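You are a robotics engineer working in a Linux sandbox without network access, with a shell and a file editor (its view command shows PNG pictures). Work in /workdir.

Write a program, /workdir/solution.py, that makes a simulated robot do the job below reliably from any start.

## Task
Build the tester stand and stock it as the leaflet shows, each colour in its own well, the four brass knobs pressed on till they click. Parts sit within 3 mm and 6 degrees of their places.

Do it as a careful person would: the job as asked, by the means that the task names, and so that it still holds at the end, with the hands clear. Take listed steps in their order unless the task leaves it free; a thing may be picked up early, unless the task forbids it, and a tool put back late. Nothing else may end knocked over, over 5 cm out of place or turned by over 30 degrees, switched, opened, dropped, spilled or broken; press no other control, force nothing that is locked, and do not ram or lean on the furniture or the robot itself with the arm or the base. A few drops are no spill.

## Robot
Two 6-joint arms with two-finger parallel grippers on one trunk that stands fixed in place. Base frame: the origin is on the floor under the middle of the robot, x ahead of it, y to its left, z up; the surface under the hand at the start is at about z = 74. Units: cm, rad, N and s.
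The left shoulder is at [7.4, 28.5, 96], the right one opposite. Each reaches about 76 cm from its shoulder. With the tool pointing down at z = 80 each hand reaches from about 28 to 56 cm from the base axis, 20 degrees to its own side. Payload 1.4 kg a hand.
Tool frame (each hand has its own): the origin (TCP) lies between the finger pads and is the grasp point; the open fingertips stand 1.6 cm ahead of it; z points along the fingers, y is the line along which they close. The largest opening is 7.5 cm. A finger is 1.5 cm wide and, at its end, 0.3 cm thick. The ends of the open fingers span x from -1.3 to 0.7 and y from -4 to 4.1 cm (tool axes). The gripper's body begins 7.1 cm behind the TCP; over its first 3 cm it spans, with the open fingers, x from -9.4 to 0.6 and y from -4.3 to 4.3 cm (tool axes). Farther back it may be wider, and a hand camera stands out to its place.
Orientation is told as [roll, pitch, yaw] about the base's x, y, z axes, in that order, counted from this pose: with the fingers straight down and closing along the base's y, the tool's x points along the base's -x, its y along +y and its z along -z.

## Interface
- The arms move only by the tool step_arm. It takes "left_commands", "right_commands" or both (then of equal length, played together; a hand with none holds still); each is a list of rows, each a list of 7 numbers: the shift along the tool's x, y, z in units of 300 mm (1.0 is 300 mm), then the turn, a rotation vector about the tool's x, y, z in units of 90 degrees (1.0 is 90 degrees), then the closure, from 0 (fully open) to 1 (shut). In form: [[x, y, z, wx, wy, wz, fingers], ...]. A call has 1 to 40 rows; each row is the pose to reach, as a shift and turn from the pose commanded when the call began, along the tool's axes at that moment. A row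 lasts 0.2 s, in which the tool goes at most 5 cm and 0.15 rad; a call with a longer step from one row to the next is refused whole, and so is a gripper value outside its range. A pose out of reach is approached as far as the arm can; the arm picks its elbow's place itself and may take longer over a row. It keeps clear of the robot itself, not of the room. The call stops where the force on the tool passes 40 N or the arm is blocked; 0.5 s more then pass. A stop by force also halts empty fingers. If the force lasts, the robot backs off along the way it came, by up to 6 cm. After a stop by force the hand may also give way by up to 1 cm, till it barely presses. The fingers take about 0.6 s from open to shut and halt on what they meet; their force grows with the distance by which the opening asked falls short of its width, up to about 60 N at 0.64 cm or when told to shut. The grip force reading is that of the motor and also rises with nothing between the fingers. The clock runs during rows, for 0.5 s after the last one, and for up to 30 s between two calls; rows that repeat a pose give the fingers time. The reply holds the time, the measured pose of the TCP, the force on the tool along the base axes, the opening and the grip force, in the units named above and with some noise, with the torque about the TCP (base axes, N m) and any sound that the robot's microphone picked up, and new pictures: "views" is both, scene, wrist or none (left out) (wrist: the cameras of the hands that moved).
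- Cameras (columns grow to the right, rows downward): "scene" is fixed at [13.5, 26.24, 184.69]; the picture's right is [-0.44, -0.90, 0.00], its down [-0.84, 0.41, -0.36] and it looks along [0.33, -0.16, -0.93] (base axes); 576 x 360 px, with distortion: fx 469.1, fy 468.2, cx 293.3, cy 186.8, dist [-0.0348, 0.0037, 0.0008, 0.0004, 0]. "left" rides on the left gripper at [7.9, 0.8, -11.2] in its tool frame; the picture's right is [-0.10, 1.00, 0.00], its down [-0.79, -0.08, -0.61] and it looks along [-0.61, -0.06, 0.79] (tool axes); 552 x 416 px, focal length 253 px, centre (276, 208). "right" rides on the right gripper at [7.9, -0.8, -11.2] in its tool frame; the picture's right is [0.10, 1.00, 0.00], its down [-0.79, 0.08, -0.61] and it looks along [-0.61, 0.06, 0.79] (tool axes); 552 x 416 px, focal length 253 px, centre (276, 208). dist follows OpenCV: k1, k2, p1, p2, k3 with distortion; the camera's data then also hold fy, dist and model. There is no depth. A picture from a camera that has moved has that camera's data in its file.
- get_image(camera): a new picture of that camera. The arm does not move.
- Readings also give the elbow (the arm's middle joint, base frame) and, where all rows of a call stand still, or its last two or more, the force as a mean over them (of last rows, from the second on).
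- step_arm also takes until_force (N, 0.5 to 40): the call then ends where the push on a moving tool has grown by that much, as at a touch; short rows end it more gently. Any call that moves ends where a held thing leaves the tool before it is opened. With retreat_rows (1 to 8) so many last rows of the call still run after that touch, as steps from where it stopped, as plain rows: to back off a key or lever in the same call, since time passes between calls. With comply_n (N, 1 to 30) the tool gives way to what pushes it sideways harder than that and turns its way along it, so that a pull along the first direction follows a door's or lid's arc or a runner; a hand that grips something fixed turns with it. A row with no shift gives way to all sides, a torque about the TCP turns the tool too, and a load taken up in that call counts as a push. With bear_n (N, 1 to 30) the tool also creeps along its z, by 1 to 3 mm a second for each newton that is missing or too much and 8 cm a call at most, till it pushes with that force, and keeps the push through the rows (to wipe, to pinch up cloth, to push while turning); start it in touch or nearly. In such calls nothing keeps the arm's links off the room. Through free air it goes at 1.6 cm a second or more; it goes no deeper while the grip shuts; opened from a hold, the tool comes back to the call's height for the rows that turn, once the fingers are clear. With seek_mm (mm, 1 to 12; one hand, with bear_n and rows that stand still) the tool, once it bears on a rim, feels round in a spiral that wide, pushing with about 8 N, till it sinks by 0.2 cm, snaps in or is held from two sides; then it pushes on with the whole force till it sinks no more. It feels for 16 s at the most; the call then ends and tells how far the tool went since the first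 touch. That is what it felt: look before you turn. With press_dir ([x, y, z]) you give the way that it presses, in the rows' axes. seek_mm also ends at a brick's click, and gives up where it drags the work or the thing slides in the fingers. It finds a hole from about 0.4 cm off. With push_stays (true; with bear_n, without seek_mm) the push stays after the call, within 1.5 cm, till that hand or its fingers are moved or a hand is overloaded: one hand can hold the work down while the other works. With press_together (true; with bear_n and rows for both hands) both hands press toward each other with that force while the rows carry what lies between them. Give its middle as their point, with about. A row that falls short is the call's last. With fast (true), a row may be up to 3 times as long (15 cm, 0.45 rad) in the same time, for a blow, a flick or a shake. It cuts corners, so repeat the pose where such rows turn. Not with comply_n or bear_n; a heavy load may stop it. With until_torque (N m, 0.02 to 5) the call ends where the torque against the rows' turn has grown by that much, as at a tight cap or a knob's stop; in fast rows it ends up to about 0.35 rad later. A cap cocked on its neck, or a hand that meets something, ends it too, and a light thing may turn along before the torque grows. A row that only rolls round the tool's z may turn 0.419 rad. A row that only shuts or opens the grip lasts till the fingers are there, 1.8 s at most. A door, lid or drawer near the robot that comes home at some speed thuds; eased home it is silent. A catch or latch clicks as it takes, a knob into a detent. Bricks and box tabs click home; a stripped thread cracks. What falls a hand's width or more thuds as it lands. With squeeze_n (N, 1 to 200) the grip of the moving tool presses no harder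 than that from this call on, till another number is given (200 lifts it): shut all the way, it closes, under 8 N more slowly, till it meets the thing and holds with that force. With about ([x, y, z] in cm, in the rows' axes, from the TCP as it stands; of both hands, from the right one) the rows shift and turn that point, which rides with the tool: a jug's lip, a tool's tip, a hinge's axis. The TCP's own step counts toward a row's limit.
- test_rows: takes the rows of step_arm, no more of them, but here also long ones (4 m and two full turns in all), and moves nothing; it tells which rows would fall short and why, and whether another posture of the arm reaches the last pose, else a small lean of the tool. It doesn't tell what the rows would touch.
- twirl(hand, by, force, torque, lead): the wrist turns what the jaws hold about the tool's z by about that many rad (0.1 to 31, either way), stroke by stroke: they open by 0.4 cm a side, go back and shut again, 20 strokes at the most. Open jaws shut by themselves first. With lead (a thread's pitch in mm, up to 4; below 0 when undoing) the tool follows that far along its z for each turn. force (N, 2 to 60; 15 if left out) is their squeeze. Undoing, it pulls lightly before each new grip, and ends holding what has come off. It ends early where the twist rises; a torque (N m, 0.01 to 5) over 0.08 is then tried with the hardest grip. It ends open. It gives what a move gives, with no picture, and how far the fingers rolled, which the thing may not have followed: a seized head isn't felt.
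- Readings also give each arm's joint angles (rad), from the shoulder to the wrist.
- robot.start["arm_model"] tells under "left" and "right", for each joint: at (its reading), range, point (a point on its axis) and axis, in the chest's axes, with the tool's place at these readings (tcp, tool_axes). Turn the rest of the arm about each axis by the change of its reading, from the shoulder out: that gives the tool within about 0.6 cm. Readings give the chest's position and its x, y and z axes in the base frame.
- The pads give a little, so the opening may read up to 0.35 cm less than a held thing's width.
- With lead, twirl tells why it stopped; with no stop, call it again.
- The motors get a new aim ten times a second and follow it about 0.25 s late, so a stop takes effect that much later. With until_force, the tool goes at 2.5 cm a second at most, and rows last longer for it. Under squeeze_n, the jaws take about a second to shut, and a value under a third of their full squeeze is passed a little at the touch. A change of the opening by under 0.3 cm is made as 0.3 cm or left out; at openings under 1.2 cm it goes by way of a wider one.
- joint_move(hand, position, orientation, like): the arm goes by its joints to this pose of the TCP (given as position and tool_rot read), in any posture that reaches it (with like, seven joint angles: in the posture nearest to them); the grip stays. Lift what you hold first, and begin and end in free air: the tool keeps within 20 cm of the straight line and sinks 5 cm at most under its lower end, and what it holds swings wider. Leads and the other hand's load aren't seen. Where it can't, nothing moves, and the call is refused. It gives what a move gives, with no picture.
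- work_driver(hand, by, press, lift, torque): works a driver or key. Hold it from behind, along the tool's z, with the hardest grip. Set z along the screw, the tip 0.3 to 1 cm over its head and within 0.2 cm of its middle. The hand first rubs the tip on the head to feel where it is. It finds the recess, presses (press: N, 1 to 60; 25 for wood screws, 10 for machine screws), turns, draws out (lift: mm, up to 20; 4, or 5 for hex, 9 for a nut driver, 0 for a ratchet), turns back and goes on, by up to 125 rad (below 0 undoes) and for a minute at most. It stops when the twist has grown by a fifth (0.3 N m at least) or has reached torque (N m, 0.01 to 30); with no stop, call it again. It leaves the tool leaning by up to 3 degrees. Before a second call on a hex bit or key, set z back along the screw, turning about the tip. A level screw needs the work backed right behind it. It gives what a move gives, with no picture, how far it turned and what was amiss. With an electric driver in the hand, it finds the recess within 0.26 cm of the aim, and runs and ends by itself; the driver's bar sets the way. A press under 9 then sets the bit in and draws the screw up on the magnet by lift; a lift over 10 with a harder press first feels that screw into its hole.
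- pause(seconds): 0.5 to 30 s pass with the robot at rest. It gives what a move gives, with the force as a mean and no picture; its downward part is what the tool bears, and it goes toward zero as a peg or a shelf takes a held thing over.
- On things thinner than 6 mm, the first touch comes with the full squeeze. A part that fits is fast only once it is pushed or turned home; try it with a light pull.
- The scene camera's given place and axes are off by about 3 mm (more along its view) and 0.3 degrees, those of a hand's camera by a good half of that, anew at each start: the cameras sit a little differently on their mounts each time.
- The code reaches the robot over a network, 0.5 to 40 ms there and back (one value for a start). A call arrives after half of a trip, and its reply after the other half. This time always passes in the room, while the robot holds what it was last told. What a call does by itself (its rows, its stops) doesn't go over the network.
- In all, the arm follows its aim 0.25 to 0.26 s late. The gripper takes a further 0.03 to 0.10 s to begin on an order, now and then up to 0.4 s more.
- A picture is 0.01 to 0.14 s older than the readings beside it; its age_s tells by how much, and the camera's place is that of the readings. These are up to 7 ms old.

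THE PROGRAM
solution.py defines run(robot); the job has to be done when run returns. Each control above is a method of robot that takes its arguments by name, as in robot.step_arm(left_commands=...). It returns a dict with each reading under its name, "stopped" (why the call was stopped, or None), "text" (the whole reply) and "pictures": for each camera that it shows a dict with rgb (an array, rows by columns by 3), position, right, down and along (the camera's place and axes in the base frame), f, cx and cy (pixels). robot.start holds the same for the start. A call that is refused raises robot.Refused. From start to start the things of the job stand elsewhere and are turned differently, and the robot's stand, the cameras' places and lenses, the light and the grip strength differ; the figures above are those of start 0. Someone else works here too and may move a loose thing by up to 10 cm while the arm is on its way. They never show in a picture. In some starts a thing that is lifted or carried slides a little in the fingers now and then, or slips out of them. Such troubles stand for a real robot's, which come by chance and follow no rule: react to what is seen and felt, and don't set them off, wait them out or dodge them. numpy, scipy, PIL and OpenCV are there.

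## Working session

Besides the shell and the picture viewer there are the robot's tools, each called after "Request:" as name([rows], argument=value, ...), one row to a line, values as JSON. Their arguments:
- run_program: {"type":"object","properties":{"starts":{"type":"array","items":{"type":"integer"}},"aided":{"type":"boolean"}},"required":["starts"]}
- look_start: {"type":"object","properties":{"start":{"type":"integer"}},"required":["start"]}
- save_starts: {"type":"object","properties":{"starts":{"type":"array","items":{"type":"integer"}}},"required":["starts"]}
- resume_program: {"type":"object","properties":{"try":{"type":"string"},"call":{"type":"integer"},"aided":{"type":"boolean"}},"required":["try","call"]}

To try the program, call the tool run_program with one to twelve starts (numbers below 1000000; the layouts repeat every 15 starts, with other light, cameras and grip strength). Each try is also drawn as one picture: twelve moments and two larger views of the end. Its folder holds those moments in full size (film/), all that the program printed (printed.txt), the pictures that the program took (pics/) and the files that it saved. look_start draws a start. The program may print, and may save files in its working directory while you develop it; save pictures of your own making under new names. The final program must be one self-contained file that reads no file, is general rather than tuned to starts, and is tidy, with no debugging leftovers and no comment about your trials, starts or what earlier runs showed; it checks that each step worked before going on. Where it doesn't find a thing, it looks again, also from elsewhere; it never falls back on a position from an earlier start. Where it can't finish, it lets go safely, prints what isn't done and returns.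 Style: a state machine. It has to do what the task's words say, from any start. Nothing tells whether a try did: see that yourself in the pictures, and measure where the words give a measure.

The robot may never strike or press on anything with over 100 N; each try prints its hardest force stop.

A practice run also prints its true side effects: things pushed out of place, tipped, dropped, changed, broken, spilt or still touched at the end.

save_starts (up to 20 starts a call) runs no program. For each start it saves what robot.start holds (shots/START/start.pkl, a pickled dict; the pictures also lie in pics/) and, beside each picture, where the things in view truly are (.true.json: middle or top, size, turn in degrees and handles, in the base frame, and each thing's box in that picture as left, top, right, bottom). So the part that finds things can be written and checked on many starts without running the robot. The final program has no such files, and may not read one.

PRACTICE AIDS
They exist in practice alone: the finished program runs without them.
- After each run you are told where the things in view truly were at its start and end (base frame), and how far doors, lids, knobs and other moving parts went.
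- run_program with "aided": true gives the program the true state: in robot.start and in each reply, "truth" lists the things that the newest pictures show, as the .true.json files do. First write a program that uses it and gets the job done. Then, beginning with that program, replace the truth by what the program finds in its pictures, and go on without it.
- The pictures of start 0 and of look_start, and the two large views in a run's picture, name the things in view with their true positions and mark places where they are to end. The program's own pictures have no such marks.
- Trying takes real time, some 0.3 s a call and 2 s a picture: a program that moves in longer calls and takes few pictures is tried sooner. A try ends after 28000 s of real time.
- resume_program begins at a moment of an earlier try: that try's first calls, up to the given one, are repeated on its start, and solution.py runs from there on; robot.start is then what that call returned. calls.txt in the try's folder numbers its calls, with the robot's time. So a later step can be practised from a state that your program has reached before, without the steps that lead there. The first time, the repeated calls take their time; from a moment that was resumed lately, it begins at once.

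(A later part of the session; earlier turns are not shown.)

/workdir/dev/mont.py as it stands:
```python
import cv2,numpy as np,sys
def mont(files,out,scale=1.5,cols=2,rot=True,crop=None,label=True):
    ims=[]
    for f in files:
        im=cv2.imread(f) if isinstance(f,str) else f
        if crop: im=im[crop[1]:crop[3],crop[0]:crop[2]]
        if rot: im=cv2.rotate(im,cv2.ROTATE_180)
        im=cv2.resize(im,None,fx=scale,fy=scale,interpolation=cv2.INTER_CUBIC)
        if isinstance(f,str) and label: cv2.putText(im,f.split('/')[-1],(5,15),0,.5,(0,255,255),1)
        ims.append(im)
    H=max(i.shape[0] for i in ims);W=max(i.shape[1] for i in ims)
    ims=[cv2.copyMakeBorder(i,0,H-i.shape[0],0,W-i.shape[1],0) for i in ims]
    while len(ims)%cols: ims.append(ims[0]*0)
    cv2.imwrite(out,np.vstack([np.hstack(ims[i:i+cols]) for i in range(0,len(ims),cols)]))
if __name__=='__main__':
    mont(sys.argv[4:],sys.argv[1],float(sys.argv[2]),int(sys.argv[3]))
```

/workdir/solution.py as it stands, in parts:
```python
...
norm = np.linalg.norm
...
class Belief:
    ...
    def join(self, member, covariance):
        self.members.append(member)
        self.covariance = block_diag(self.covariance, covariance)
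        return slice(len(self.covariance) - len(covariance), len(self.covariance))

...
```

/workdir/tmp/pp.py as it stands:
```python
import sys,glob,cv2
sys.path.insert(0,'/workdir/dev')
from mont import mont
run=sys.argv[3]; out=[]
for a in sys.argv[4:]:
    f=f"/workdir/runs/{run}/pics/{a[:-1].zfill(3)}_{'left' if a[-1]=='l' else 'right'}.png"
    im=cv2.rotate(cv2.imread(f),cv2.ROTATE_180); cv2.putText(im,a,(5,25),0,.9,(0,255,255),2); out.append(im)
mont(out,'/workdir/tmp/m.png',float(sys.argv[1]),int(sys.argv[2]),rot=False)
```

Request:
run_program(starts=[135,136,137,138,139,140,141,142,143,144], aided=false)

```text
start 135: the program ran to its end; ended at 1579 s after 813 calls; force stops 0; side effects: none; picture: runs/053_start135/film.png
truly, at the start (base frame, cm): tester stand base middle [49.2, 1.0, 75.2], turned -96.0 degrees; stepped side panel middle [67.6, 29.9, 80.2], turned -75.0 degrees; stepped side panel middle [69.1, 24.6, 80.2], turned -75.0 degrees; plain shelf middle [32.0, 34.4, 74.7], turned -88.0 degrees; slotted shelf middle [52.0, 38.5, 74.7], turned -90.0 degrees; name board middle [63.4, 39.4, 80.6], turned -75.0 degrees; pink tester middle [46.4, -25.6, 78.1], turned 110.0 degrees; purple tester middle [37.1, -19.7, 78.1], turned -57.0 degrees; red tester middle [45.3, -32.1, 78.1], turned 172.0 degrees; green tester middle [37.8, -32.4, 78.1], turned 36.0 degrees; orange tester middle [48.3, -19.7, 78.1], turned 53.0 degrees; blue tester middle [36.7, -25.5, 78.1], turned -30.0 degrees; blotter holder middle [58.7, -21.5, 78.8], turned -91.0 degrees; blotter holder middle [58.6, -26.0, 78.8], turned -91.0 degrees; blotter holder middle [58.6, -30.5, 78.8], turned -91.0 degrees; blotter holder middle [58.5, -35.0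, 78.8], turned -91.0 degrees
truly, at the end (base frame, cm): tester stand base middle [46.1, 2.7, 75.2], turned -93.0 degrees; stepped side panel middle [49.8, 15.0, 80.4], turned -93.0 degrees; stepped side panel middle [48.4, -10.0, 80.4], turned -93.0 degrees; plain shelf middle [46.2, 2.6, 80.1], turned -93.0 degrees; slotted shelf middle [51.8, 2.4, 84.5], turned -93.0 degrees; name board middle [53.7, 2.2, 90.3], turned -93.0 degrees; pink tester middle [46.5, 9.6, 84.0], turned 144.0 degrees; purple tester middle [46.1, 2.6, 84.0], turned -63.0 degrees; red tester middle [45.7, -4.4, 84.0], turned 173.0 degrees; green tester middle [51.4, 9.4, 88.4], turned -2.0 degrees; orange tester middle [51.1, 2.4, 88.4], turned 51.0 degrees; blue tester middle [50.7, -4.6, 88.4], turned -74.0 degrees; blotter holder middle [38.9, -6.9, 79.4], turned -92.0 degrees; blotter holder middle [39.1, -2.9, 79.4], turned -91.0 degrees; blotter holder middle [39.4, 1.1, 79.4], turned -91.0 degrees; blotter holder middle [39.6, 5.1, 79.4], turned -93.0 degrees
The stand is built and stocked.

start 136: the program ran to its end; ended at 1393 s after 724 calls; force stops 0; side effects: none; picture: runs/053_start136/film.png
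truly, at the start (base frame, cm): tester stand base middle [49.9, -9.6, 75.2], turned -90.0 degrees; stepped side panel middle [62.5, 21.3, 80.2], turned -102.0 degrees; stepped side panel middle [61.4, 15.9, 80.2], turned -102.0 degrees; plain shelf middle [33.6, 26.1, 74.7], turned -63.0 degrees; slotted shelf middle [49.3, 24.5, 74.7], turned -86.0 degrees; name board middle [63.1, 31.6, 80.6], turned -102.0 degrees; pink tester middle [47.2, -36.9, 78.1], turned 98.0 degrees; purple tester middle [36.3, -21.9, 78.1], turned -87.0 degrees; red tester middle [49.5, -45.6, 78.1], turned 176.0 degrees; green tester middle [32.5, -34.5, 78.1], turned 31.0 degrees; orange tester middle [34.0, -28.7, 78.1], turned 46.0 degrees; blue tester middle [27.1, -23.9, 78.1], turned -60.0 degrees; blotter holder middle [61.9, -33.2, 78.8], turned -100.0 degrees; blotter holder middle [61.2, -37.6, 78.8], turned -100.0 degrees; blotter holder middle [60.4, -42.0, 78.8], turned -100.0 degrees; blotter holder middle [59.6, -46.5, 78.8], turned -100.0 degrees
truly, at the end (base frame, cm): tester stand base middle [46.4, -10.7, 75.2], turned -70.0 degrees; stepped side panel middle [44.9, 2.1, 80.4], turned -70.0 degrees; stepped side panel middle [53.5, -21.4, 80.4], turned -70.0 degrees; plain shelf middle [46.4, -10.6, 80.1], turned -70.0 degrees; slotted shelf middle [51.7, -8.8, 84.5], turned -70.0 degrees; name board middle [53.5, -8.2, 90.3], turned -70.0 degrees; pink tester middle [44.0, -4.1, 84.0], turned 118.0 degrees; purple tester middle [46.4, -10.6, 84.0], turned -88.0 degrees; red tester middle [48.8, -17.2, 84.0], turned -145.0 degrees; green tester middle [48.6, -2.4, 88.4], turned -14.0 degrees; orange tester middle [51.0, -9.0, 88.4], turned 120.0 degrees;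 blue tester middle [53.4, -15.6, 88.4], turned -132.0 degrees; blotter holder middle [43.6, -22.3, 79.4], turned -70.0 degrees; blotter holder middle [42.3, -18.5, 79.4], turned -69.0 degrees; blotter holder middle [40.9, -14.8, 79.4], turned -69.0 degrees; blotter holder middle [39.5, -11.1, 79.4], turned -69.0 degrees
The stand is built and stocked.

start 137: the program ran to its end; ended at 1268 s after 645 calls; force stops 0; side effects: none; picture: runs/053_start137/film.png
truly, at the start (base frame, cm): tester stand base middle [46.2, 0.9, 75.2], turned -83.0 degrees; stepped side panel middle [63.9, 29.4, 80.2], turned -79.0 degrees; stepped side panel middle [65.0, 24.0, 80.2], turned -79.0 degrees; plain shelf middle [28.4, 34.0, 74.7], turned -118.0 degrees; slotted shelf middle [49.0, 36.6, 74.7], turned -90.0 degrees; name board middle [60.5, 39.2, 80.6], turned -79.0 degrees; pink tester middle [48.1, -25.4, 78.1], turned 112.0 degrees; purple tester middle [33.4, -20.3, 78.1], turned -86.0 degrees; red tester middle [51.2, -36.9, 78.1], turned -168.0 degrees; green tester middle [29.4, -32.5, 78.1], turned -13.0 degrees; orange tester middle [48.1, -19.2, 78.1], turned 75.0 degrees; blue tester middle [41.6, -22.1, 78.1], turned -40.0 degrees; blotter holder middle [61.4, -21.6, 78.8], turned -87.0 degrees; blotter holder middle [61.6, -26.1, 78.8], turned -87.0 degrees; blotter holder middle [61.9, -30.6, 78.8], turned -87.0 degrees; blotter holder middle [62.2, -35.1, 78.8], turned -87.0 degrees
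truly, at the end (base frame, cm): tester stand base middle [46.2, 0.9, 75.2], turned -83.0 degrees; stepped side panel middle [47.8, 13.7, 80.4], turned -83.0 degrees; stepped side panel middle [50.7, -11.1, 80.4], turned -83.0 degrees; plain shelf middle [46.3, 1.0, 80.1], turned -83.0 degrees; slotted shelf middle [51.8, 1.6, 84.5], turned -83.0 degrees; name board middle [53.8, 1.7, 90.3], turned -83.0 degrees; pink tester middle [45.5, 7.9, 84.0], turned 151.0 degrees; purple tester middle [46.3, 1.0, 84.0], turned -58.0 degrees; red tester middle [47.1, -5.9, 84.0], turned -142.0 degrees; green tester middle [50.4, 8.4, 88.4], turned 45.0 degrees; orange tester middle [51.1, 1.4, 88.4], turned 70.0 degrees; blue tester middle [52.0, -5.5, 88.4], turned -46.0 degrees; blotter holder middle [40.8, -9.8, 79.4], turned -84.0 degrees; blotter holder middle [40.3, -5.8, 79.4], turned -83.0 degrees; blotter holder middle [39.9, -1.9, 79.4], turned -84.0 degrees; blotter holder middle [39.4, 2.1, 79.4], turned -83.0 degrees
The stand is built and stocked.

start 138: the program ran to its end; ended at 1530 s after 786 calls; force stops 0; side effects: none; picture: runs/053_start138/film.png
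truly, at the start (base frame, cm): tester stand base middle [50.6, -7.6, 75.2], turned -92.0 degrees; stepped side panel middle [67.1, 17.4, 80.2], turned -80.0 degrees; stepped side panel middle [68.1, 12.0, 80.2], turned -80.0 degrees; plain shelf middle [34.5, 25.5, 74.7], turned -117.0 degrees; slotted shelf middle [50.6, 27.0, 74.7], turned -80.0 degrees; name board middle [63.9, 27.3, 80.6], turned -80.0 degrees; pink tester middle [48.7, -35.1, 78.1], turned 96.0 degrees; purple tester middle [34.3, -22.8, 78.1], turned -94.0 degrees; red tester middle [46.3, -42.0, 78.1], turned 165.0 degrees; green tester middle [28.6, -36.4, 78.1], turned -14.0 degrees; orange tester middle [45.6, -27.8, 78.1], turned 64.0 degrees; blue tester middle [42.9, -35.8, 78.1], turned -68.0 degrees; blotter holder middle [58.9, -32.3, 78.8], turned -88.0 degrees; blotter holder middle [59.0, -36.8, 78.8], turned -88.0 degrees; blotter holder middle [59.2, -41.3, 78.8], turned -88.0 degrees; blotter holder middle [59.3, -45.8, 78.8], turned -88.0 degrees
truly, at the end (base frame, cm): tester stand base middle [48.5, -7.4, 75.2], turned -84.0 degrees; stepped side panel middle [50.2, 5.3, 80.4], turned -84.0 degrees; stepped side panel middle [52.8, -19.5, 80.4], turned -84.0 degrees; plain shelf middle [48.6, -7.4, 80.1], turned -84.0 degrees; slotted shelf middle [54.2, -6.8, 84.5], turned -84.0 degrees; name board middle [56.1, -6.6, 90.3], turned -84.0 degrees; pink tester middle [47.8, -0.4, 84.0], turned 138.0 degrees; purple tester middle [48.5, -7.3, 84.0], turned -104.0 degrees; red tester middle [49.3, -14.3, 84.0], turned -155.0 degrees; green tester middle [52.7, 0.0, 88.4], turned -72.0 degrees; orange tester middle [53.4, -6.9, 88.4], turned 64.0 degrees; blue tester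 middle [54.2, -13.8, 88.4], turned -51.0 degrees; blotter holder middle [42.9, -18.0, 79.4], turned -85.0 degrees; blotter holder middle [42.5, -14.0, 79.4], turned -84.0 degrees; blotter holder middle [42.1, -10.1, 79.4], turned -86.0 degrees; blotter holder middle [41.7, -6.1, 79.4], turned -82.0 degrees
The stand is built and stocked.

start 139: the program ran to its end; ended at 1352 s after 716 calls; force stops 0; side effects: none; picture: runs/053_start139/film.png
truly, at the start (base frame, cm): tester stand base middle [48.7, -2.8, 75.2], turned -83.0 degrees; stepped side panel middle [70.9, 24.3, 80.2], turned -71.0 degrees; stepped side panel middle [72.8, 19.1, 80.2], turned -71.0 degrees; plain shelf middle [39.9, 32.1, 74.7], turned -99.0 degrees; slotted shelf middle [51.3, 30.6, 74.7], turned -94.0 degrees; name board middle [66.1, 33.5, 80.6], turned -71.0 degrees; pink tester middle [34.8, -23.6, 78.1], turned 103.0 degrees; purple tester middle [39.9, -24.8, 78.1], turned -84.0 degrees; red tester middle [49.3, -32.7, 78.1], turned 173.0 degrees; green tester middle [31.2, -35.2, 78.1], turned -4.0 degrees; orange tester middle [51.5, -27.0, 78.1], turned 51.0 degrees; blue tester middle [37.8, -31.7, 78.1], turned -13.0 degrees; blotter holder middle [62.0, -27.1, 78.8], turned -86.0 degrees; blotter holder middle [62.3, -31.6, 78.8], turned -86.0 degrees; blotter holder middle [62.6, -36.1, 78.8], turned -86.0 degrees; blotter holder middle [62.9, -40.6, 78.8], turned -86.0 degrees
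truly, at the end (base frame, cm): tester stand base middle [45.6, -3.2, 75.2], turned -69.0 degrees; stepped side panel middle [44.0, 9.6, 80.4], turned -69.0 degrees; stepped side panel middle [52.9, -13.8, 80.4], turned -69.0 degrees; plain shelf middle [45.7, -3.2, 80.1], turned -69.0 degrees; slotted shelf middle [50.9, -1.1, 84.5], turned -69.0 degrees; name board middle [52.7, -0.5, 90.3], turned -69.0 degrees; pink tester middle [43.2, 3.3, 84.0], turned 136.0 degrees; purple tester middle [45.7, -3.2, 84.0], turned -78.0 degrees; red tester middle [48.2, -9.7, 84.0], turned -159.0 degrees; green tester middle [47.7, 5.2, 88.4], turned 108.0 degrees; orange tester middle [50.2, -1.4, 88.4], turned 72.0 degrees; blue tester middle [52.7, -7.9, 88.4], turned 36.0 degrees; blotter holder middle [43.0, -14.8, 79.4], turned -69.0 degrees; blotter holder middle [41.6, -11.1, 79.4], turned -66.0 degrees; blotter holder middle [40.1, -7.4, 79.4], turned -68.0 degrees; blotter holder middle [38.8, -3.7, 79.4], turned -68.0 degrees
The stand is built and stocked.

start 140: the program ran to its end; ended at 1464 s after 763 calls; force stops 0; side effects: none; picture: runs/053_start140/film.png
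truly, at the start (base frame, cm): tester stand base middle [52.6, -3.5, 75.2], turned -86.0 degrees; stepped side panel middle [68.7, 24.1, 80.2], turned -67.0 degrees; stepped side panel middle [70.9, 19.0, 80.2], turned -67.0 degrees; plain shelf middle [31.6, 19.2, 74.7], turned -93.0 degrees; slotted shelf middle [49.1, 28.6, 74.7], turned -89.0 degrees; name board middle [63.3, 32.9, 80.6], turned -67.0 degrees; pink tester middle [46.8, -30.1, 78.1], turned 127.0 degrees; purple tester middle [31.4, -20.6, 78.1], turned -100.0 degrees; red tester middle [47.6, -38.5, 78.1], turned 154.0 degrees; green tester middle [37.2, -24.4, 78.1], turned 22.0 degrees; orange tester middle [46.7, -24.3, 78.1], turned 66.0 degrees; blue tester middle [31.9, -31.6, 78.1], turned -19.0 degrees; blotter holder middle [62.6, -25.7, 78.8], turned -110.0 degrees; blotter holder middle [61.0, -29.9, 78.8], turned -110.0 degrees; blotter holder middle [59.5, -34.1, 78.8], turned -110.0 degrees; blotter holder middle [58.0, -38.3, 78.8], turned -110.0 degrees
truly, at the end (base frame, cm): tester stand base middle [50.3, -4.3, 75.2], turned -78.0 degrees; stepped side panel middle [50.8, 8.6, 80.4], turned -78.0 degrees; stepped side panel middle [55.9, -16.0, 80.4], turned -78.0 degrees; plain shelf middle [50.5, -4.3, 80.1], turned -78.0 degrees; slotted shelf middle [55.9, -3.1, 84.5], turned -78.0 degrees; name board middle [57.8, -2.8, 90.3], turned -78.0 degrees; pink tester middle [49.0, 2.6, 84.0], turned 164.0 degrees; purple tester middle [50.4, -4.3, 84.0], turned -73.0 degrees; red tester middle [51.8, -11.1, 84.0], turned -171.0 degrees; green tester middle [53.8, 3.5, 88.4], turned 73.0 degrees; orange tester middle [55.2, -3.3, 88.4], turned 79.0 degrees; blue tester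 middle [56.7, -10.1, 88.4], turned 81.0 degrees; blotter holder middle [45.9, -15.4, 79.4], turned -76.0 degrees; blotter holder middle [45.1, -11.5, 79.4], turned -78.0 degrees; blotter holder middle [44.3, -7.6, 79.4], turned -76.0 degrees; blotter holder middle [43.5, -3.7, 79.4], turned -83.0 degrees
The stand is built and stocked.

start 141: the program ran to its end; ended at 1350 s after 682 calls; force stops 0; side effects: none; picture: runs/053_start141/film.png
truly, at the start (base frame, cm): tester stand base middle [45.4, -2.8, 75.2], turned -91.0 degrees; stepped side panel middle [64.0, 20.0, 80.2], turned -91.0 degrees; stepped side panel middle [63.9, 14.5, 80.2], turned -91.0 degrees; plain shelf middle [35.9, 31.2, 74.7], turned -100.0 degrees; slotted shelf middle [51.8, 34.0, 74.7], turned -87.0 degrees; name board middle [62.6, 30.3, 80.6], turned -91.0 degrees; pink tester middle [47.0, -29.7, 78.1], turned 108.0 degrees; purple tester middle [33.3, -22.3, 78.1], turned -101.0 degrees; red tester middle [45.7, -38.5, 78.1], turned 172.0 degrees; green tester middle [33.6, -38.2, 78.1], turned -11.0 degrees; orange tester middle [40.7, -24.4, 78.1], turned 84.0 degrees; blue tester middle [40.0, -30.4, 78.1], turned -36.0 degrees; blotter holder middle [58.2, -26.8, 78.8], turned -79.0 degrees; blotter holder middle [59.0, -31.3, 78.8], turned -79.0 degrees; blotter holder middle [59.9, -35.7, 78.8], turned -79.0 degrees; blotter holder middle [60.8, -40.1, 78.8], turned -79.0 degrees
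truly, at the end (base frame, cm): tester stand base middle [45.4, -2.8, 75.2], turned -91.0 degrees; stepped side panel middle [48.7, 9.7, 80.4], turned -91.0 degrees; stepped side panel middle [48.2, -15.3, 80.4], turned -91.0 degrees; plain shelf middle [45.5, -2.8, 80.1], turned -91.0 degrees; slotted shelf middle [51.1, -2.8, 84.5], turned -91.0 degrees; name board middle [53.0, -2.9, 90.3], turned -91.0 degrees; pink tester middle [45.6, 4.2, 84.0], turned 129.0 degrees; purple tester middle [45.5, -2.8, 84.0], turned -104.0 degrees; red tester middle [45.3, -9.8, 84.0], turned -162.0 degrees; green tester middle [50.6, 4.2, 88.4], turned -40.0 degrees; orange tester middle [50.4, -2.8, 88.4], turned 58.0 degrees; blue tester middle [50.3, -9.8, 88.4], turned -31.0 degrees; blotter holder middle [38.6, -12.6, 79.4], turned -91.0 degrees; blotter holder middle [38.7, -8.7, 79.4], turned -91.0 degrees; blotter holder middle [38.8, -4.6, 79.4], turned -91.0 degrees; blotter holder middle [38.8, -0.7, 79.4], turned -91.0 degrees
The stand is built and stocked.

start 142: the program ran to its end; ended at 1403 s after 715 calls; force stops 0; side effects: none; picture: runs/053_start142/film.png
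truly, at the start (base frame, cm): tester stand base middle [46.2, 0.6, 75.2], turned -95.0 degrees; stepped side panel middle [68.5, 28.6, 80.2], turned -93.0 degrees; stepped side panel middle [68.2, 23.1, 80.2], turned -93.0 degrees; plain shelf middle [36.3, 38.0, 74.7], turned -113.0 degrees; slotted shelf middle [54.2, 37.6, 74.7], turned -100.0 degrees; name board middle [67.5, 39.0, 80.6], turned -93.0 degrees; pink tester middle [47.4, -25.8, 78.1], turned 106.0 degrees; purple tester middle [34.4, -20.6, 78.1], turned -75.0 degrees; red tester middle [47.8, -31.9, 78.1], turned 162.0 degrees; green tester middle [29.2, -29.1, 78.1], turned 6.0 degrees; orange tester middle [43.6, -19.4, 78.1], turned 89.0 degrees; blue tester middle [41.7, -30.2, 78.1], turned -40.0 degrees; blotter holder middle [58.5, -20.5, 78.8], turned -81.0 degrees; blotter holder middle [59.2, -24.9, 78.8], turned -81.0 degrees; blotter holder middle [59.9, -29.4, 78.8], turned -81.0 degrees; blotter holder middle [60.6, -33.8, 78.8], turned -81.0 degrees
truly, at the end (base frame, cm): tester stand base middle [43.2, 2.2, 75.2], turned -93.0 degrees; stepped side panel middle [47.0, 14.5, 80.4], turned -93.0 degrees; stepped side panel middle [45.5, -10.5, 80.4], turned -93.0 degrees; plain shelf middle [43.4, 2.2, 80.1], turned -93.0 degrees; slotted shelf middle [48.9, 1.9, 84.5], turned -93.0 degrees; name board middle [50.8, 1.8, 90.3], turned -93.0 degrees; pink tester middle [43.8, 9.1, 84.0], turned 136.0 degrees; purple tester middle [43.3, 2.2, 84.0], turned -54.0 degrees; red tester middle [42.9, -4.8, 84.0], turned 174.0 degrees; green tester middle [48.6, 8.9, 88.4], turned 60.0 degrees; orange tester middle [48.2, 1.9, 88.4], turned 81.0 degrees; blue tester middle [47.8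, -5.1, 88.4], turned -40.0 degrees; blotter holder middle [36.0, -7.4, 79.4], turned -91.0 degrees; blotter holder middle [36.3, -3.4, 79.4], turned -93.0 degrees; blotter holder middle [36.5, 0.5, 79.4], turned -93.0 degrees; blotter holder middle [36.7, 4.5, 79.4], turned -95.0 degrees
The stand is built and stocked.

start 143: the program ran to its end; ended at 1433 s after 732 calls; force stops 0; side effects: none; picture: runs/053_start143/film.png
truly, at the start (base frame, cm): tester stand base middle [47.0, -8.1, 75.2], turned -87.0 degrees; stepped side panel middle [65.0, 20.3, 80.2], turned -77.0 degrees; stepped side panel middle [66.3, 14.9, 80.2], turned -77.0 degrees; plain shelf middle [34.5, 26.2, 74.7], turned -99.0 degrees; slotted shelf middle [48.3, 27.9, 74.7], turned -91.0 degrees; name board middle [61.3, 30.0, 80.6], turned -77.0 degrees; pink tester middle [48.9, -35.4, 78.1], turned 99.0 degrees; purple tester middle [32.1, -23.4, 78.1], turned -58.0 degrees; red tester middle [48.7, -41.5, 78.1], turned -162.0 degrees; green tester middle [28.0, -32.1, 78.1], turned 39.0 degrees; orange tester middle [41.7, -28.1, 78.1], turned 82.0 degrees; blue tester middle [39.5, -35.4, 78.1], turned -34.0 degrees; blotter holder middle [62.3, -29.3, 78.8], turned -85.0 degrees; blotter holder middle [62.6, -33.8, 78.8], turned -85.0 degrees; blotter holder middle [63.0, -38.2, 78.8], turned -85.0 degrees; blotter holder middle [63.4, -42.7, 78.8], turned -85.0 degrees
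truly, at the end (base frame, cm): tester stand base middle [47.0, -8.1, 75.2], turned -87.0 degrees; stepped side panel middle [49.3, 4.6, 80.4], turned -87.0 degrees; stepped side panel middle [50.7, -20.4, 80.4], turned -87.0 degrees; plain shelf middle [47.1, -8.0, 80.1], turned -87.0 degrees; slotted shelf middle [52.7, -7.7, 84.5], turned -87.0 degrees; name board middle [54.6, -7.7, 90.3], turned -87.0 degrees; pink tester middle [46.7, -1.0, 84.0], turned 137.0 degrees; purple tester middle [47.0, -8.1, 84.0], turned -137.0 degrees; red tester middle [47.5, -15.1, 84.0], turned -131.0 degrees; green tester middle [51.6, -0.8, 88.4], turned 94.0 degrees; orange tester middle [52.0, -7.8, 88.4], turned 79.0 degrees; blue tester middle [52.3, -14.8, 88.4], turned -63.0 degrees; blotter holder middle [41.0, -18.5, 79.4], turned -87.0 degrees; blotter holder middle [40.8, -14.5, 79.4], turned -86.0 degrees; blotter holder middle [40.5, -10.5, 79.4], turned -86.0 degrees; blotter holder middle [40.3, -6.5, 79.4], turned -87.0 degrees
The stand is built and stocked.

start 144: the program ran to its end; ended at 1392 s after 706 calls; force stops 0; side effects: none; picture: runs/053_start144/film.png
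truly, at the start (base frame, cm): tester stand base middle [45.5, -4.2, 75.2], turned -93.0 degrees; stepped side panel middle [65.5, 22.8, 80.2], turned -89.0 degrees; stepped side panel middle [65.7, 17.3, 80.2], turned -89.0 degrees; plain shelf middle [34.5, 32.1, 74.7], turned -110.0 degrees; slotted shelf middle [51.6, 28.2, 74.7], turned -80.0 degrees; name board middle [63.8, 33.1, 80.6], turned -89.0 degrees; pink tester middle [46.8, -30.0, 78.1], turned 112.0 degrees; purple tester middle [35.2, -24.7, 78.1], turned -90.0 degrees; red tester middle [47.8, -37.7, 78.1], turned 161.0 degrees; green tester middle [40.7, -36.6, 78.1], turned 7.0 degrees; orange tester middle [47.6, -23.9, 78.1], turned 50.0 degrees; blue tester middle [29.3, -19.4, 78.1], turned -74.0 degrees; blotter holder middle [61.6, -28.5, 78.8], turned -102.0 degrees; blotter holder middle [60.6, -32.9, 78.8], turned -102.0 degrees; blotter holder middle [59.7, -37.4, 78.8], turned -102.0 degrees; blotter holder middle [58.8, -41.8, 78.8], turned -102.0 degrees
truly, at the end (base frame, cm): tester stand base middle [45.5, -4.2, 75.2], turned -93.0 degrees; stepped side panel middle [49.2, 8.1, 80.4], turned -93.0 degrees; stepped side panel middle [47.8, -16.9, 80.4], turned -93.0 degrees; plain shelf middle [45.6, -4.1, 80.1], turned -93.0 degrees; slotted shelf middle [51.1, -4.5, 84.5], turned -93.0 degrees; name board middle [53.1, -4.5, 90.3], turned -93.0 degrees; pink tester middle [45.9, 2.9, 84.0], turned 141.0 degrees; purple tester middle [45.5, -4.2, 84.0], turned -101.0 degrees; red tester middle [45.1, -11.1, 84.0], turned -175.0 degrees; green tester middle [50.8, 2.6, 88.4], turned 65.0 degrees; orange tester middle [50.4, -4.5, 88.4], turned 44.0 degrees; blue tester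 middle [50.0, -11.4, 88.4], turned -19.0 degrees; blotter holder middle [38.3, -13.8, 79.4], turned -93.0 degrees; blotter holder middle [38.5, -9.8, 79.4], turned -91.0 degrees; blotter holder middle [38.8, -5.8, 79.4], turned -93.0 degrees; blotter holder middle [39.0, -1.9, 79.4], turned -94.0 degrees
The stand is built and stocked.
```

```bash
cd /workdir && cat dev/endpics.py && python3 dev/endpics.py 053 135 136 137 138 139 140 && cp tmp/m.png tmp/e1.png && python3 dev/endpics.py 053 141 142 143 144 && cp tmp/m.png tmp/e2.png; ls runs/053_start135; ls runs/053_start135/film; for s in $(seq 135 144); do echo $s $(grep -ci click runs/053_start$s/calls.txt) $(grep -ci -E "thud|left the tool|crack" runs/053_start$s/calls.txt); done; head -5 runs/053_start135/calls.txt
```

```text
import glob,sys,json,numpy as np,cv2
sys.path.insert(0,'/workdir/dev')
from mont import mont
run=sys.argv[1]; out=[]
for s in sys.argv[2:]:
    F=sorted(glob.glob(f'/workdir/runs/{run}_start{s}/pics/*.png'),key=lambda f:int(f.split('/')[-1].split('_')[0]))
    # the two inspection pictures: last left immediately followed by a lone right whose camera looks forward
    num=lambda f:int(f.split('/')[-1].split('_')[0])
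    lone=[f for f in F if sum(num(g)==num(f) for g in F)==1]
    pair=None
    for a,b in zip(lone[:-1],lone[1:]):
        if a.endswith('left.png') and b.endswith('right.png') and num(b)-num(a)<=5:
            j=json.load(open(b[:-4]+'.json'))
            al=j.get('along') or j.get('camera',{}).get('along')
            if al is None or al[0]>0.5: pair=(a,b)
    for f in pair:
        im=cv2.rotate(cv2.imread(f),cv2.ROTATE_180)[130:416,90:470].copy()
        cv2.putText(im,f'{s} '+f.split('/')[-1],(5,15),0,.5,(0,255,255),1); out.append(im)
mont(out,'/workdir/tmp/m.png',1.1,4,rot=False)
calls.txt
film
film.png
pics
printed.txt
solution.py
00_0s.png
01_55s.png
02_97s.png
03_159s.png
04_255s.png
05_366s.png
06_571s.png
07_749s.png
08_928s.png
09_1143s.png
10_1336s.png
11_1579s.png
135 0 0
136 0 0
137 0 0
138 0 0
139 0 0
140 0 0
141 0 0
142 0 0
143 0 0
144 0 0
1 0.8 s joint_move
2 4.1 s step_arm
3 4.8 s joint_move
4 7.0 s step_arm
5 7.7 s step_arm
```

View /workdir/tmp/e1.png

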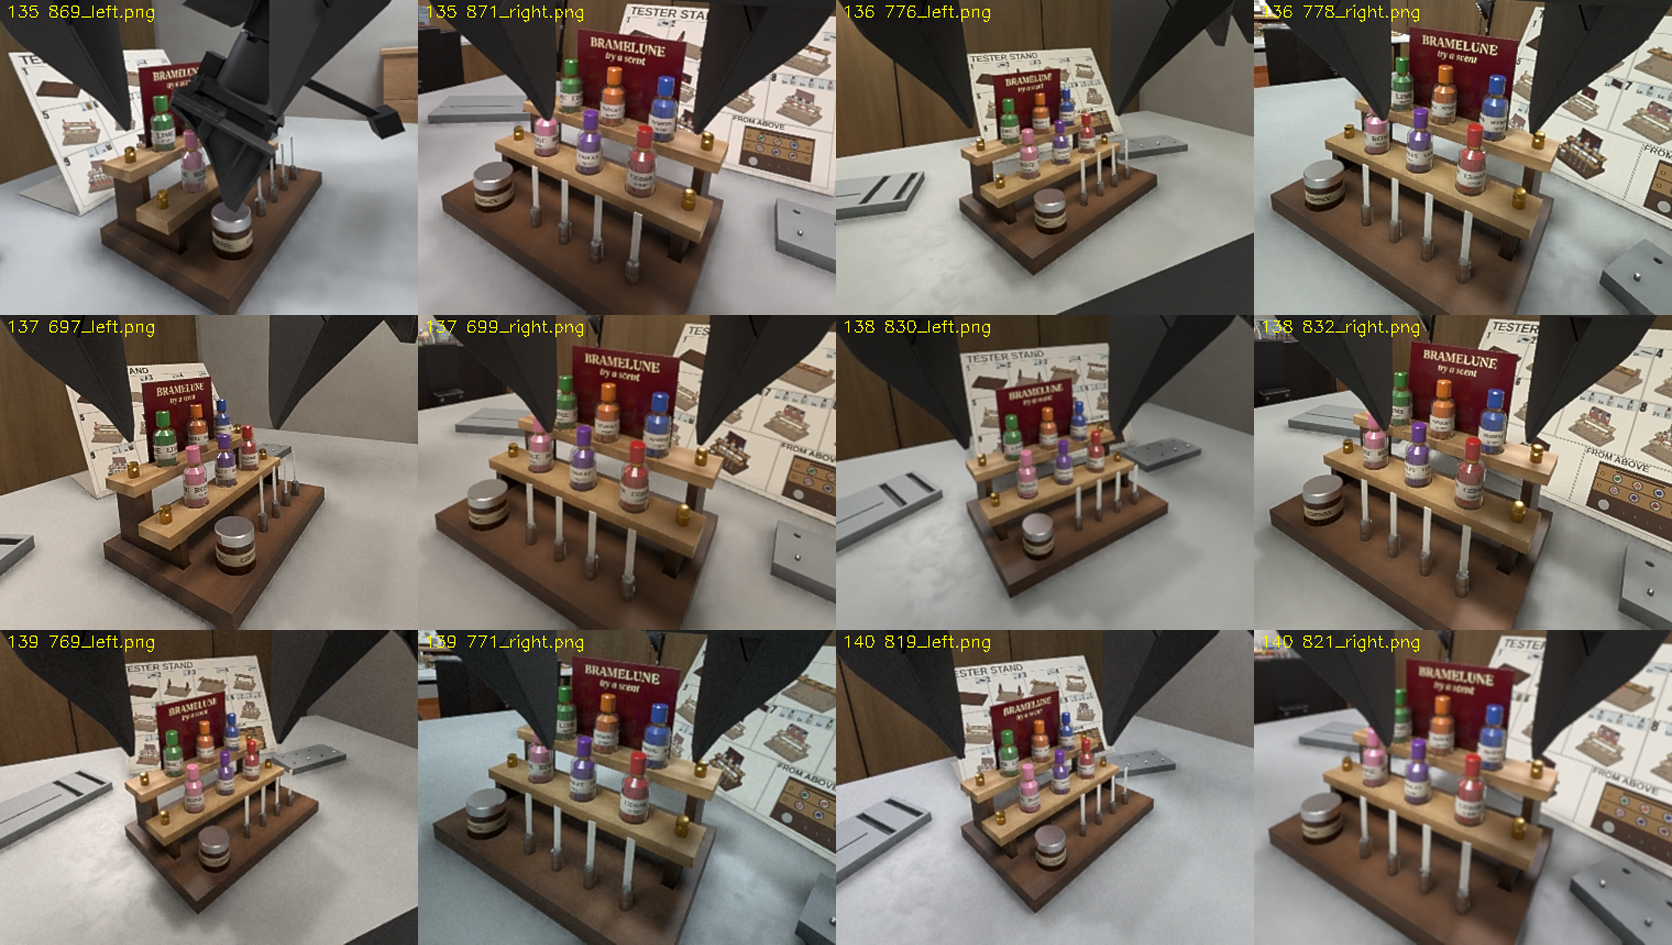

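View /workdir/tmp/e2.png

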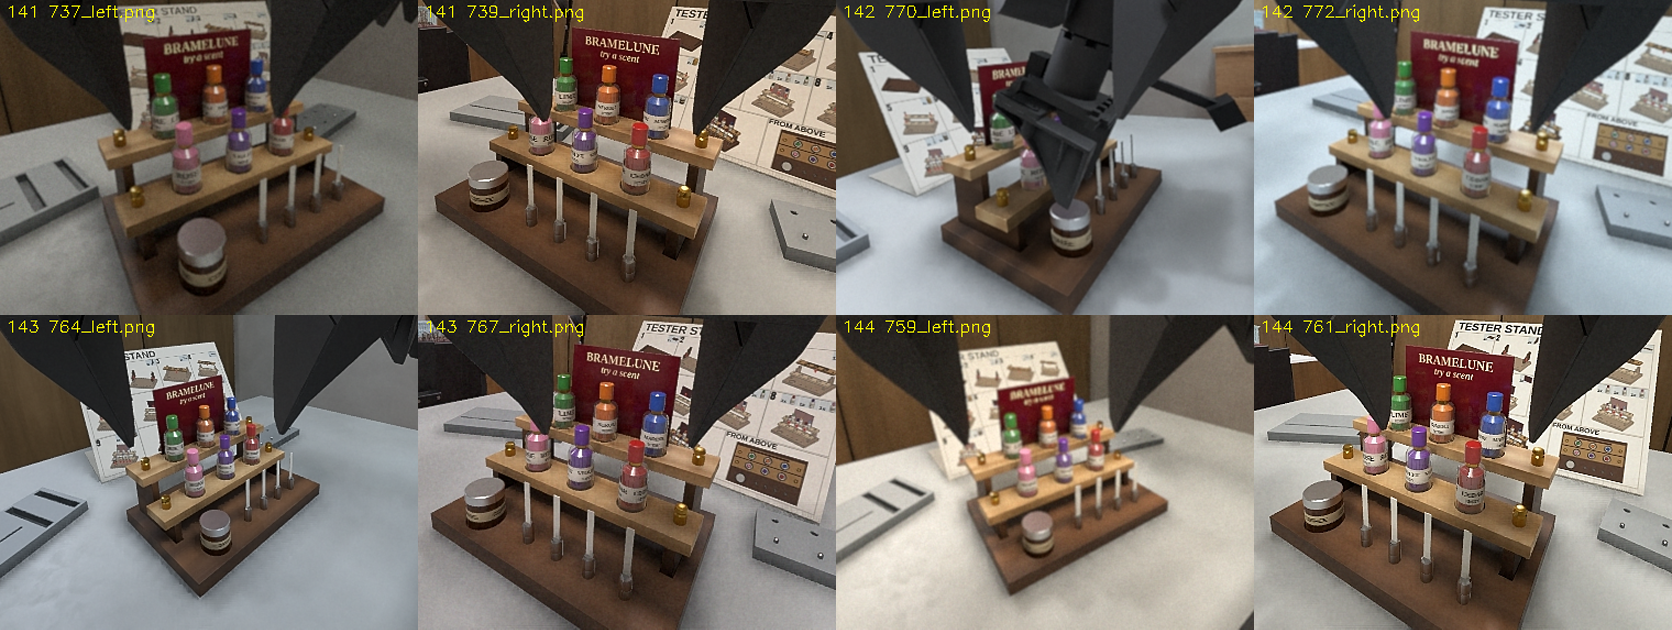

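```bash
cd /workdir && cat > tmp/meas.py <<'E'
import numpy as np
D={135:"46.1 2.7 49.8 15.0 48.4 -10.0 46.2 2.6 51.8 2.4 53.7 2.2 46.5 9.6 46.1 2.6 45.7 -4.4 51.4 9.4 51.1 2.4 50.7 -4.6 38.9 -6.9 39.1 -2.9 39.4 1.1 39.6 5.1",
136:"46.4 -10.7 44.9 2.1 53.5 -21.4 46.4 -10.6 51.7 -8.8 53.5 -8.2 44.0 -4.1 46.4 -10.6 48.8 -17.2 48.6 -2.4 51.0 -9.0 53.4 -15.6 43.6 -22.3 42.3 -18.5 40.9 -14.8 39.5 -11.1",
137:"46.2 0.9 47.8 13.7 50.7 -11.1 46.3 1.0 51.8 1.6 53.8 1.7 45.5 7.9 46.3 1.0 47.1 -5.9 50.4 8.4 51.1 1.4 52.0 -5.5 40.8 -9.8 40.3 -5.8 39.9 -1.9 39.4 2.1",
138:"48.5 -7.4 50.2 5.3 52.8 -19.5 48.6 -7.4 54.2 -6.8 56.1 -6.6 47.8 -0.4 48.5 -7.3 49.3 -14.3 52.7 0.0 53.4 -6.9 54.2 -13.8 42.9 -18.0 42.5 -14.0 42.1 -10.1 41.7 -6.1",
139:"45.6 -3.2 44.0 9.6 52.9 -13.8 45.7 -3.2 50.9 -1.1 52.7 -0.5 43.2 3.3 45.7 -3.2 48.2 -9.7 47.7 5.2 50.2 -1.4 52.7 -7.9 43.0 -14.8 41.6 -11.1 40.1 -7.4 38.8 -3.7",
140:"50.3 -4.3 50.8 8.6 55.9 -16.0 50.5 -4.3 55.9 -3.1 57.8 -2.8 49.0 2.6 50.4 -4.3 51.8 -11.1 53.8 3.5 55.2 -3.3 56.7 -10.1 45.9 -15.4 45.1 -11.5 44.3 -7.6 43.5 -3.7",
141:"45.4 -2.8 48.7 9.7 48.2 -15.3 45.5 -2.8 51.1 -2.8 53.0 -2.9 45.6 4.2 45.5 -2.8 45.3 -9.8 50.6 4.2 50.4 -2.8 50.3 -9.8 38.6 -12.6 38.7 -8.7 38.8 -4.6 38.8 -0.7",
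142:"43.2 2.2 47.0 14.5 45.5 -10.5 43.4 2.2 48.9 1.9 50.8 1.8 43.8 9.1 43.3 2.2 42.9 -4.8 48.6 8.9 48.2 1.9 47.8 -5.1 36.0 -7.4 36.3 -3.4 36.5 0.5 36.7 4.5",
143:"47.0 -8.1 49.3 4.6 50.7 -20.4 47.1 -8.0 52.7 -7.7 54.6 -7.7 46.7 -1.0 47.0 -8.1 47.5 -15.1 51.6 -0.8 52.0 -7.8 52.3 -14.8 41.0 -18.5 40.8 -14.5 40.5 -10.5 40.3 -6.5",
144:"45.5 -4.2 49.2 8.1 47.8 -16.9 45.6 -4.1 51.1 -4.5 53.1 -4.5 45.9 2.9 45.5 -4.2 45.1 -11.1 50.8 2.6 50.4 -4.5 50.0 -11.4 38.3 -13.8 38.5 -9.8 38.8 -5.8 39.0 -1.9"}
N=np.array([(3,12.5),(3,-12.5),(0,0),(5.6,0),(7.55,0),(0,7),(0,0),(0,-7),(4.9,7),(4.9,0),(4.9,-7),(-6.7,-10),(-6.7,-6),(-6.7,-2),(-6.7,2)])
A=[]
for s,t in D.items():
    P=np.array(t.split(),float).reshape(-1,2); d=P[1]-P[2]; y=d/np.linalg.norm(d); x=np.array([y[1],-y[0]])
    L=(P[1:]-P[0])@np.c_[x,y]; A.append(L); print(s,'worst mm',round(10*np.linalg.norm(L-N,axis=1).max(),1))
print(np.mean(A,0).round(2).tolist())
E
python3 tmp/meas.py; grep -nE "^(SLOT_X|PINS|UPPER_|WELL_YS|FRONT_ROW|BOARD_SLOT|HOLDER_YS|SIDE_YS)|UPPER_WELL_X.*=|HOLDER_YS.*=" solution.py | head
python3 - <<'E'
import glob,collections
for s in range(135,145):
    F=collections.defaultdict(list)
    for f in glob.glob(f'/workdir/runs/053_start{s}/pics/*.png'):
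        n,c=f.split('/')[-1][:-4].split('_'); F[int(n)].append(c[0])
    q=''.join('B' if len(v)>1 else v[0] for n,v in sorted(F.items()))
    import re
    print(s,len(re.findall('B+',q)),q)
E
cat runs/051_start132/printed.txt; cmp solution.py runs/053_start144/solution.py && echo same
```

```text
135 worst mm 1.4
136 worst mm 1.9
137 worst mm 1.8
138 worst mm 1.3
139 worst mm 1.7
140 worst mm 2.0
141 worst mm 1.9
142 worst mm 2.0
143 worst mm 1.6
144 worst mm 1.4
[[3.04, 12.52], [3.04, -12.51], [0.11, 0.02], [5.69, 0.04], [7.61, -0.01], [0.07, 7.01], [0.06, 0.01], [0.07, -6.97], [4.97, 7.02], [4.96, 0.0], [4.98, -6.98], [-6.61, -9.98], [-6.6, -5.98], [-6.6, -2.0], [-6.6, 1.97]]
131:UPPER_ARM, FOREARM, WRIST_LINK = 26.4, np.array([24.5, 0.0, 6.0]), 7.4
326:SLOT_X, SIDE_YS, WELL_YS = 3.0, (12.5, -12.5), (7.0, 0.0, -7.0)
327:FRONT_ROW_X, JAR_Y, HOLDER_YS = -6.6, 9.0, (-10.0, -6.0, -2.0, 2.0)
329:PINS = ((-2.85, LOW_STEP), (2.25, HIGH_STEP))
330:UPPER_HOLE_X, UPPER_WELL_X, BOARD_SLOT_X = -0.5, -0.72, 1.9
135 23 BBBlllrrrrlllBBBBBlllBBBBlllBBBBlllBBBBBBBBllllllBBBBrrrBBBBBrrrBBBBrrrBBBBrrrBBBBBllllllBBBBBBrrrBBBBrrrBBBBrrrBBBBBrrrBBBBrrrrllrrrBBBBrrrBBBBrrrBBBBBrrrBBBBrrrBBBBBBBBrrrBBBBrrrBBBBBrrrBBBBlrl
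136 22 BBBBlllrrrrlllBBBBrrrBBBBBlllBBBBBlllBBBBBrrrlllBBBBrrrBBBBrrrBBBBrrrBBBBBrrrBBBBllllllBBBBlllrrrBBBBBrrrBBBBrrrBBBBrrrBBBBBrrrBBBBrrrBBBBrrrBBBBBrrrBBBBrrrBBBBrrrBBBBrrrBBBBlrl
137 21 BBBlllrrrrlllBBBBBlllBBBBllllllBBBBlllBBBBrrrBBBBBrrrBBBBrrrBBBBrrrBBBBllllllBBBBBlllBBBBrrrBBBBBrrrBBBBBrrrBBBBlllBBBBBrrrBBBBrrrBBBBrrrBBBBrrrBBBBrrrBBBBrrrBBBBlrl
138 22 BBBlllrrrrlllBBBBrrrBBBBlllBBBBBrrrBBBBllllllBBBBrrrBBBBrrrBBBBBrrrBBBBrrrBBBBllllllBBBBBBrrrBBBBrrrBBBBBrrrBBBBBBBBrrrBBBBBrrrBBBBrrrBBBBrrrBBBBrrrBBBBBBrrrBBBBBBrrrBBBBrrrBBBBBlrlll
139 22 BBBlllrrrrlllBBBBrrrBBBBlllBBBBlllBBBBllllllBBBBBrrrBBBBrrrBBBBrrrBBBBrrrBBBBBBBBllllllBBBBBrrrBBBBBrrrBBBBrrrBBBBrrrBBBBrrrBBBBrrrBBBBBrrrBBBBBrrrBBBBrrrBBBBrrrBBBBrrrBBBBlrl
140 22 BBBlllrrrrlllBBBBrrrBBBBlllBBBBrrrBBBBBBllllllBBBBBrrrBBBBBrrrBBBBrrrBBBBBrrrBBBBBBBllllllBBBBBlllBBBBrrrBBBBBrrrBBBBrrrBBBBlllBBBBrrrBBBBBrrrBBBBrrrBBBBBBBBrrrBBBBrrrBBBBrrrBBBBlrl
141 23 BBBlllrrrrlllBBBBlllBBBBlllBBBBBlllBBBBBrrrBBBBrrrBBBBrrrBBBBrrrBBBBBllllllBBBBBrrrBBBBrrrBBBBrrrBBBBrrrBBBBrrrBBBBBrrrBBBBrrrBBBBBrrrBBBBrrrBBBBrrrBBBBrrrBBBBlrlllBBlrlllBBlrl
142 21 BBBlllrrrrlllBBBBBlllBBBBlllBBBBllllllBBBBrrrBBBBrrrBBBBrrrBBBBBrrrBBBBllllllBBBBllllllBBBBBBrrrBBBBrrrBBBBrrrBBBBrrrBBBBrrrBBBBrrrrBBBBrrrBBBBBrrrBBBBBrrrBBBBBrrrBBBBlrl
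143 22 BBBlllrrrrlllBBBBrrrBBBBBlllBBBBBBrrrBBBBlllBBBBBrrrBBBBBrrrBBBBrrrBBBBrrrBBBBllllllBBBBlllBBBBrrrBBBBrrrrrrrBBBBrrrBBBBrrrBBBBBrrrBBBBBrrrBBBBrrrBBBBrrrBBBBrrrBBBBrrrBBBBlrlllll
144 21 BBBlllrrrrlllBBBBlllBBBBBrrrrBBBBBlllBBBBrrrBBBBrrrBBBBrrrBBBBBrrrBBBBllllllBBBBrrrBBBBBrrrBBBBrrrBBBBBBrrrBBBBBrrrBBBBBrrrBBBBBrrrBBBBBrrrBBBBBrrrBBBBBrrrBBBBBrrrBBBBlrl
Giving up: can't get a good hold of the pink tester.
Giving up: can't get a good hold of the purple tester.
Giving up: can't get a good hold of the red tester.
Not done: the pink tester, the purple tester, the red tester.
same
```

```bash
cd /workdir && grep -nE '#|"""' solution.py | grep -viE '^\S+\s*# -{10}' | grep -iE 'start|run |trial|tried|earlier|seen in|debug|todo|measured|tuned' ; grep -nE 'print\(|^import|^from|truth|open\(' solution.py; sed -n 1,22p solution.py
```

```text
1773:        """At the start and after a stop, all that is known of either arm's command is that it is near the reading."""
2219:        """Gets the hand clear. A load that is still held is tried again or, now and then, put back to be grasped anew."""
7:from contextlib import suppress
8:from enum import Enum, auto
9:from functools import cached_property
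10:from itertools import product
12:import cv2
13:import numpy as np
14:from scipy.linalg import block_diag
15:from scipy.optimize import linear_sum_assignment
16:from scipy.spatial.transform import Rotation
2255:        print(f"Giving up: {self.trouble}.")
2318:        print("Not done: " + ", ".join(undone) + "." if undone else "The stand is built and stocked.")
"""Builds the tester stand and stocks it as the leaflet shows.

The hand cameras match edge models of the parts to their pictures, and one Kalman filter keeps the poses of parts, cameras and arms.
A state machine (Job, at the end) picks each part, lines it up with its seat by sight, eases it in and checks that it sits.
"""

from contextlib import suppress
from enum import Enum, auto
from functools import cached_property
from itertools import product

import cv2
import numpy as np
from scipy.linalg import block_diag
from scipy.optimize import linear_sum_assignment
from scipy.spatial.transform import Rotation

TABLE = 74.0
UP = np.array([0.0, 0.0, 1.0])
rad = np.radians
norm = np.linalg.norm
```

```bash
cd /workdir && L=$(ls runs/053_start141/pics/*.png | sed 's/.*\///; s/.png//' | sort -n | tail -21 | sed 's/_left/l/; s/_right/r/' | tr '\n' ' '); echo $L; python3 tmp/pp.py 0.55 6 053_start141 $L; tail -75 runs/053_start141/calls.txt | awk '{printf "%s:%s%s ", $1,$2,substr($4,1,1)}'
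```

```text
685l 687r 689l 696l 704l 707l 707r 710l 710r 712l 714r 716l 721l 728l 731l 731r 735l 735r 737l 739r 741l
608:1187.3s 609:1189.7s 610:1191.7s 611:1192.4s 612:1194.0s 613:1195.0s 614:1196.0s 615:1196.9s 616:1197.8s 617:1198.8s 618:1199.5s 619:1200.3s 620:1201.6s 621:1202.7s 622:1204.9s 623:1205.6s 624:1211.9s 625:1216.9s 626:1217.6s 627:1221.0s 628:1221.8s 629:1227.7s 630:1228.4s 631:1231.3s 632:1233.2s 633:1235.2s 634:1237.1s 635:1239.1s 636:1241.1s 637:1241.8s 638:1244.6s 639:1246.9s 640:1247.8s 641:1248.9s 642:1251.3s 643:1253.0s 644:1253.8s 645:1260.3s 646:1263.0s 647:1263.8s 648:1267.5s 649:1270.0s 650:1270.8s 651:1274.8s 652:1275.6s 653:1279.3s 654:1280.0s 655:1286.0s 656:1286.8s 657:1289.2s 658:1291.2s 659:1293.1s 660:1295.1s 661:1295.8s 662:1298.4s 663:1300.8s 664:1301.5s 665:1302.7s 666:1305.0s 667:1306.6s 668:1307.3s 669:1314.2s 670:1317.0s 671:1317.8s 672:1321.2s 673:1323.7s 674:1324.5s 675:1328.5s 676:1329.2s 677:1333.1s 678:1333.8s 679:1339.8s 680:1340.5s 681:1347.4s 682:1350.1s 
```

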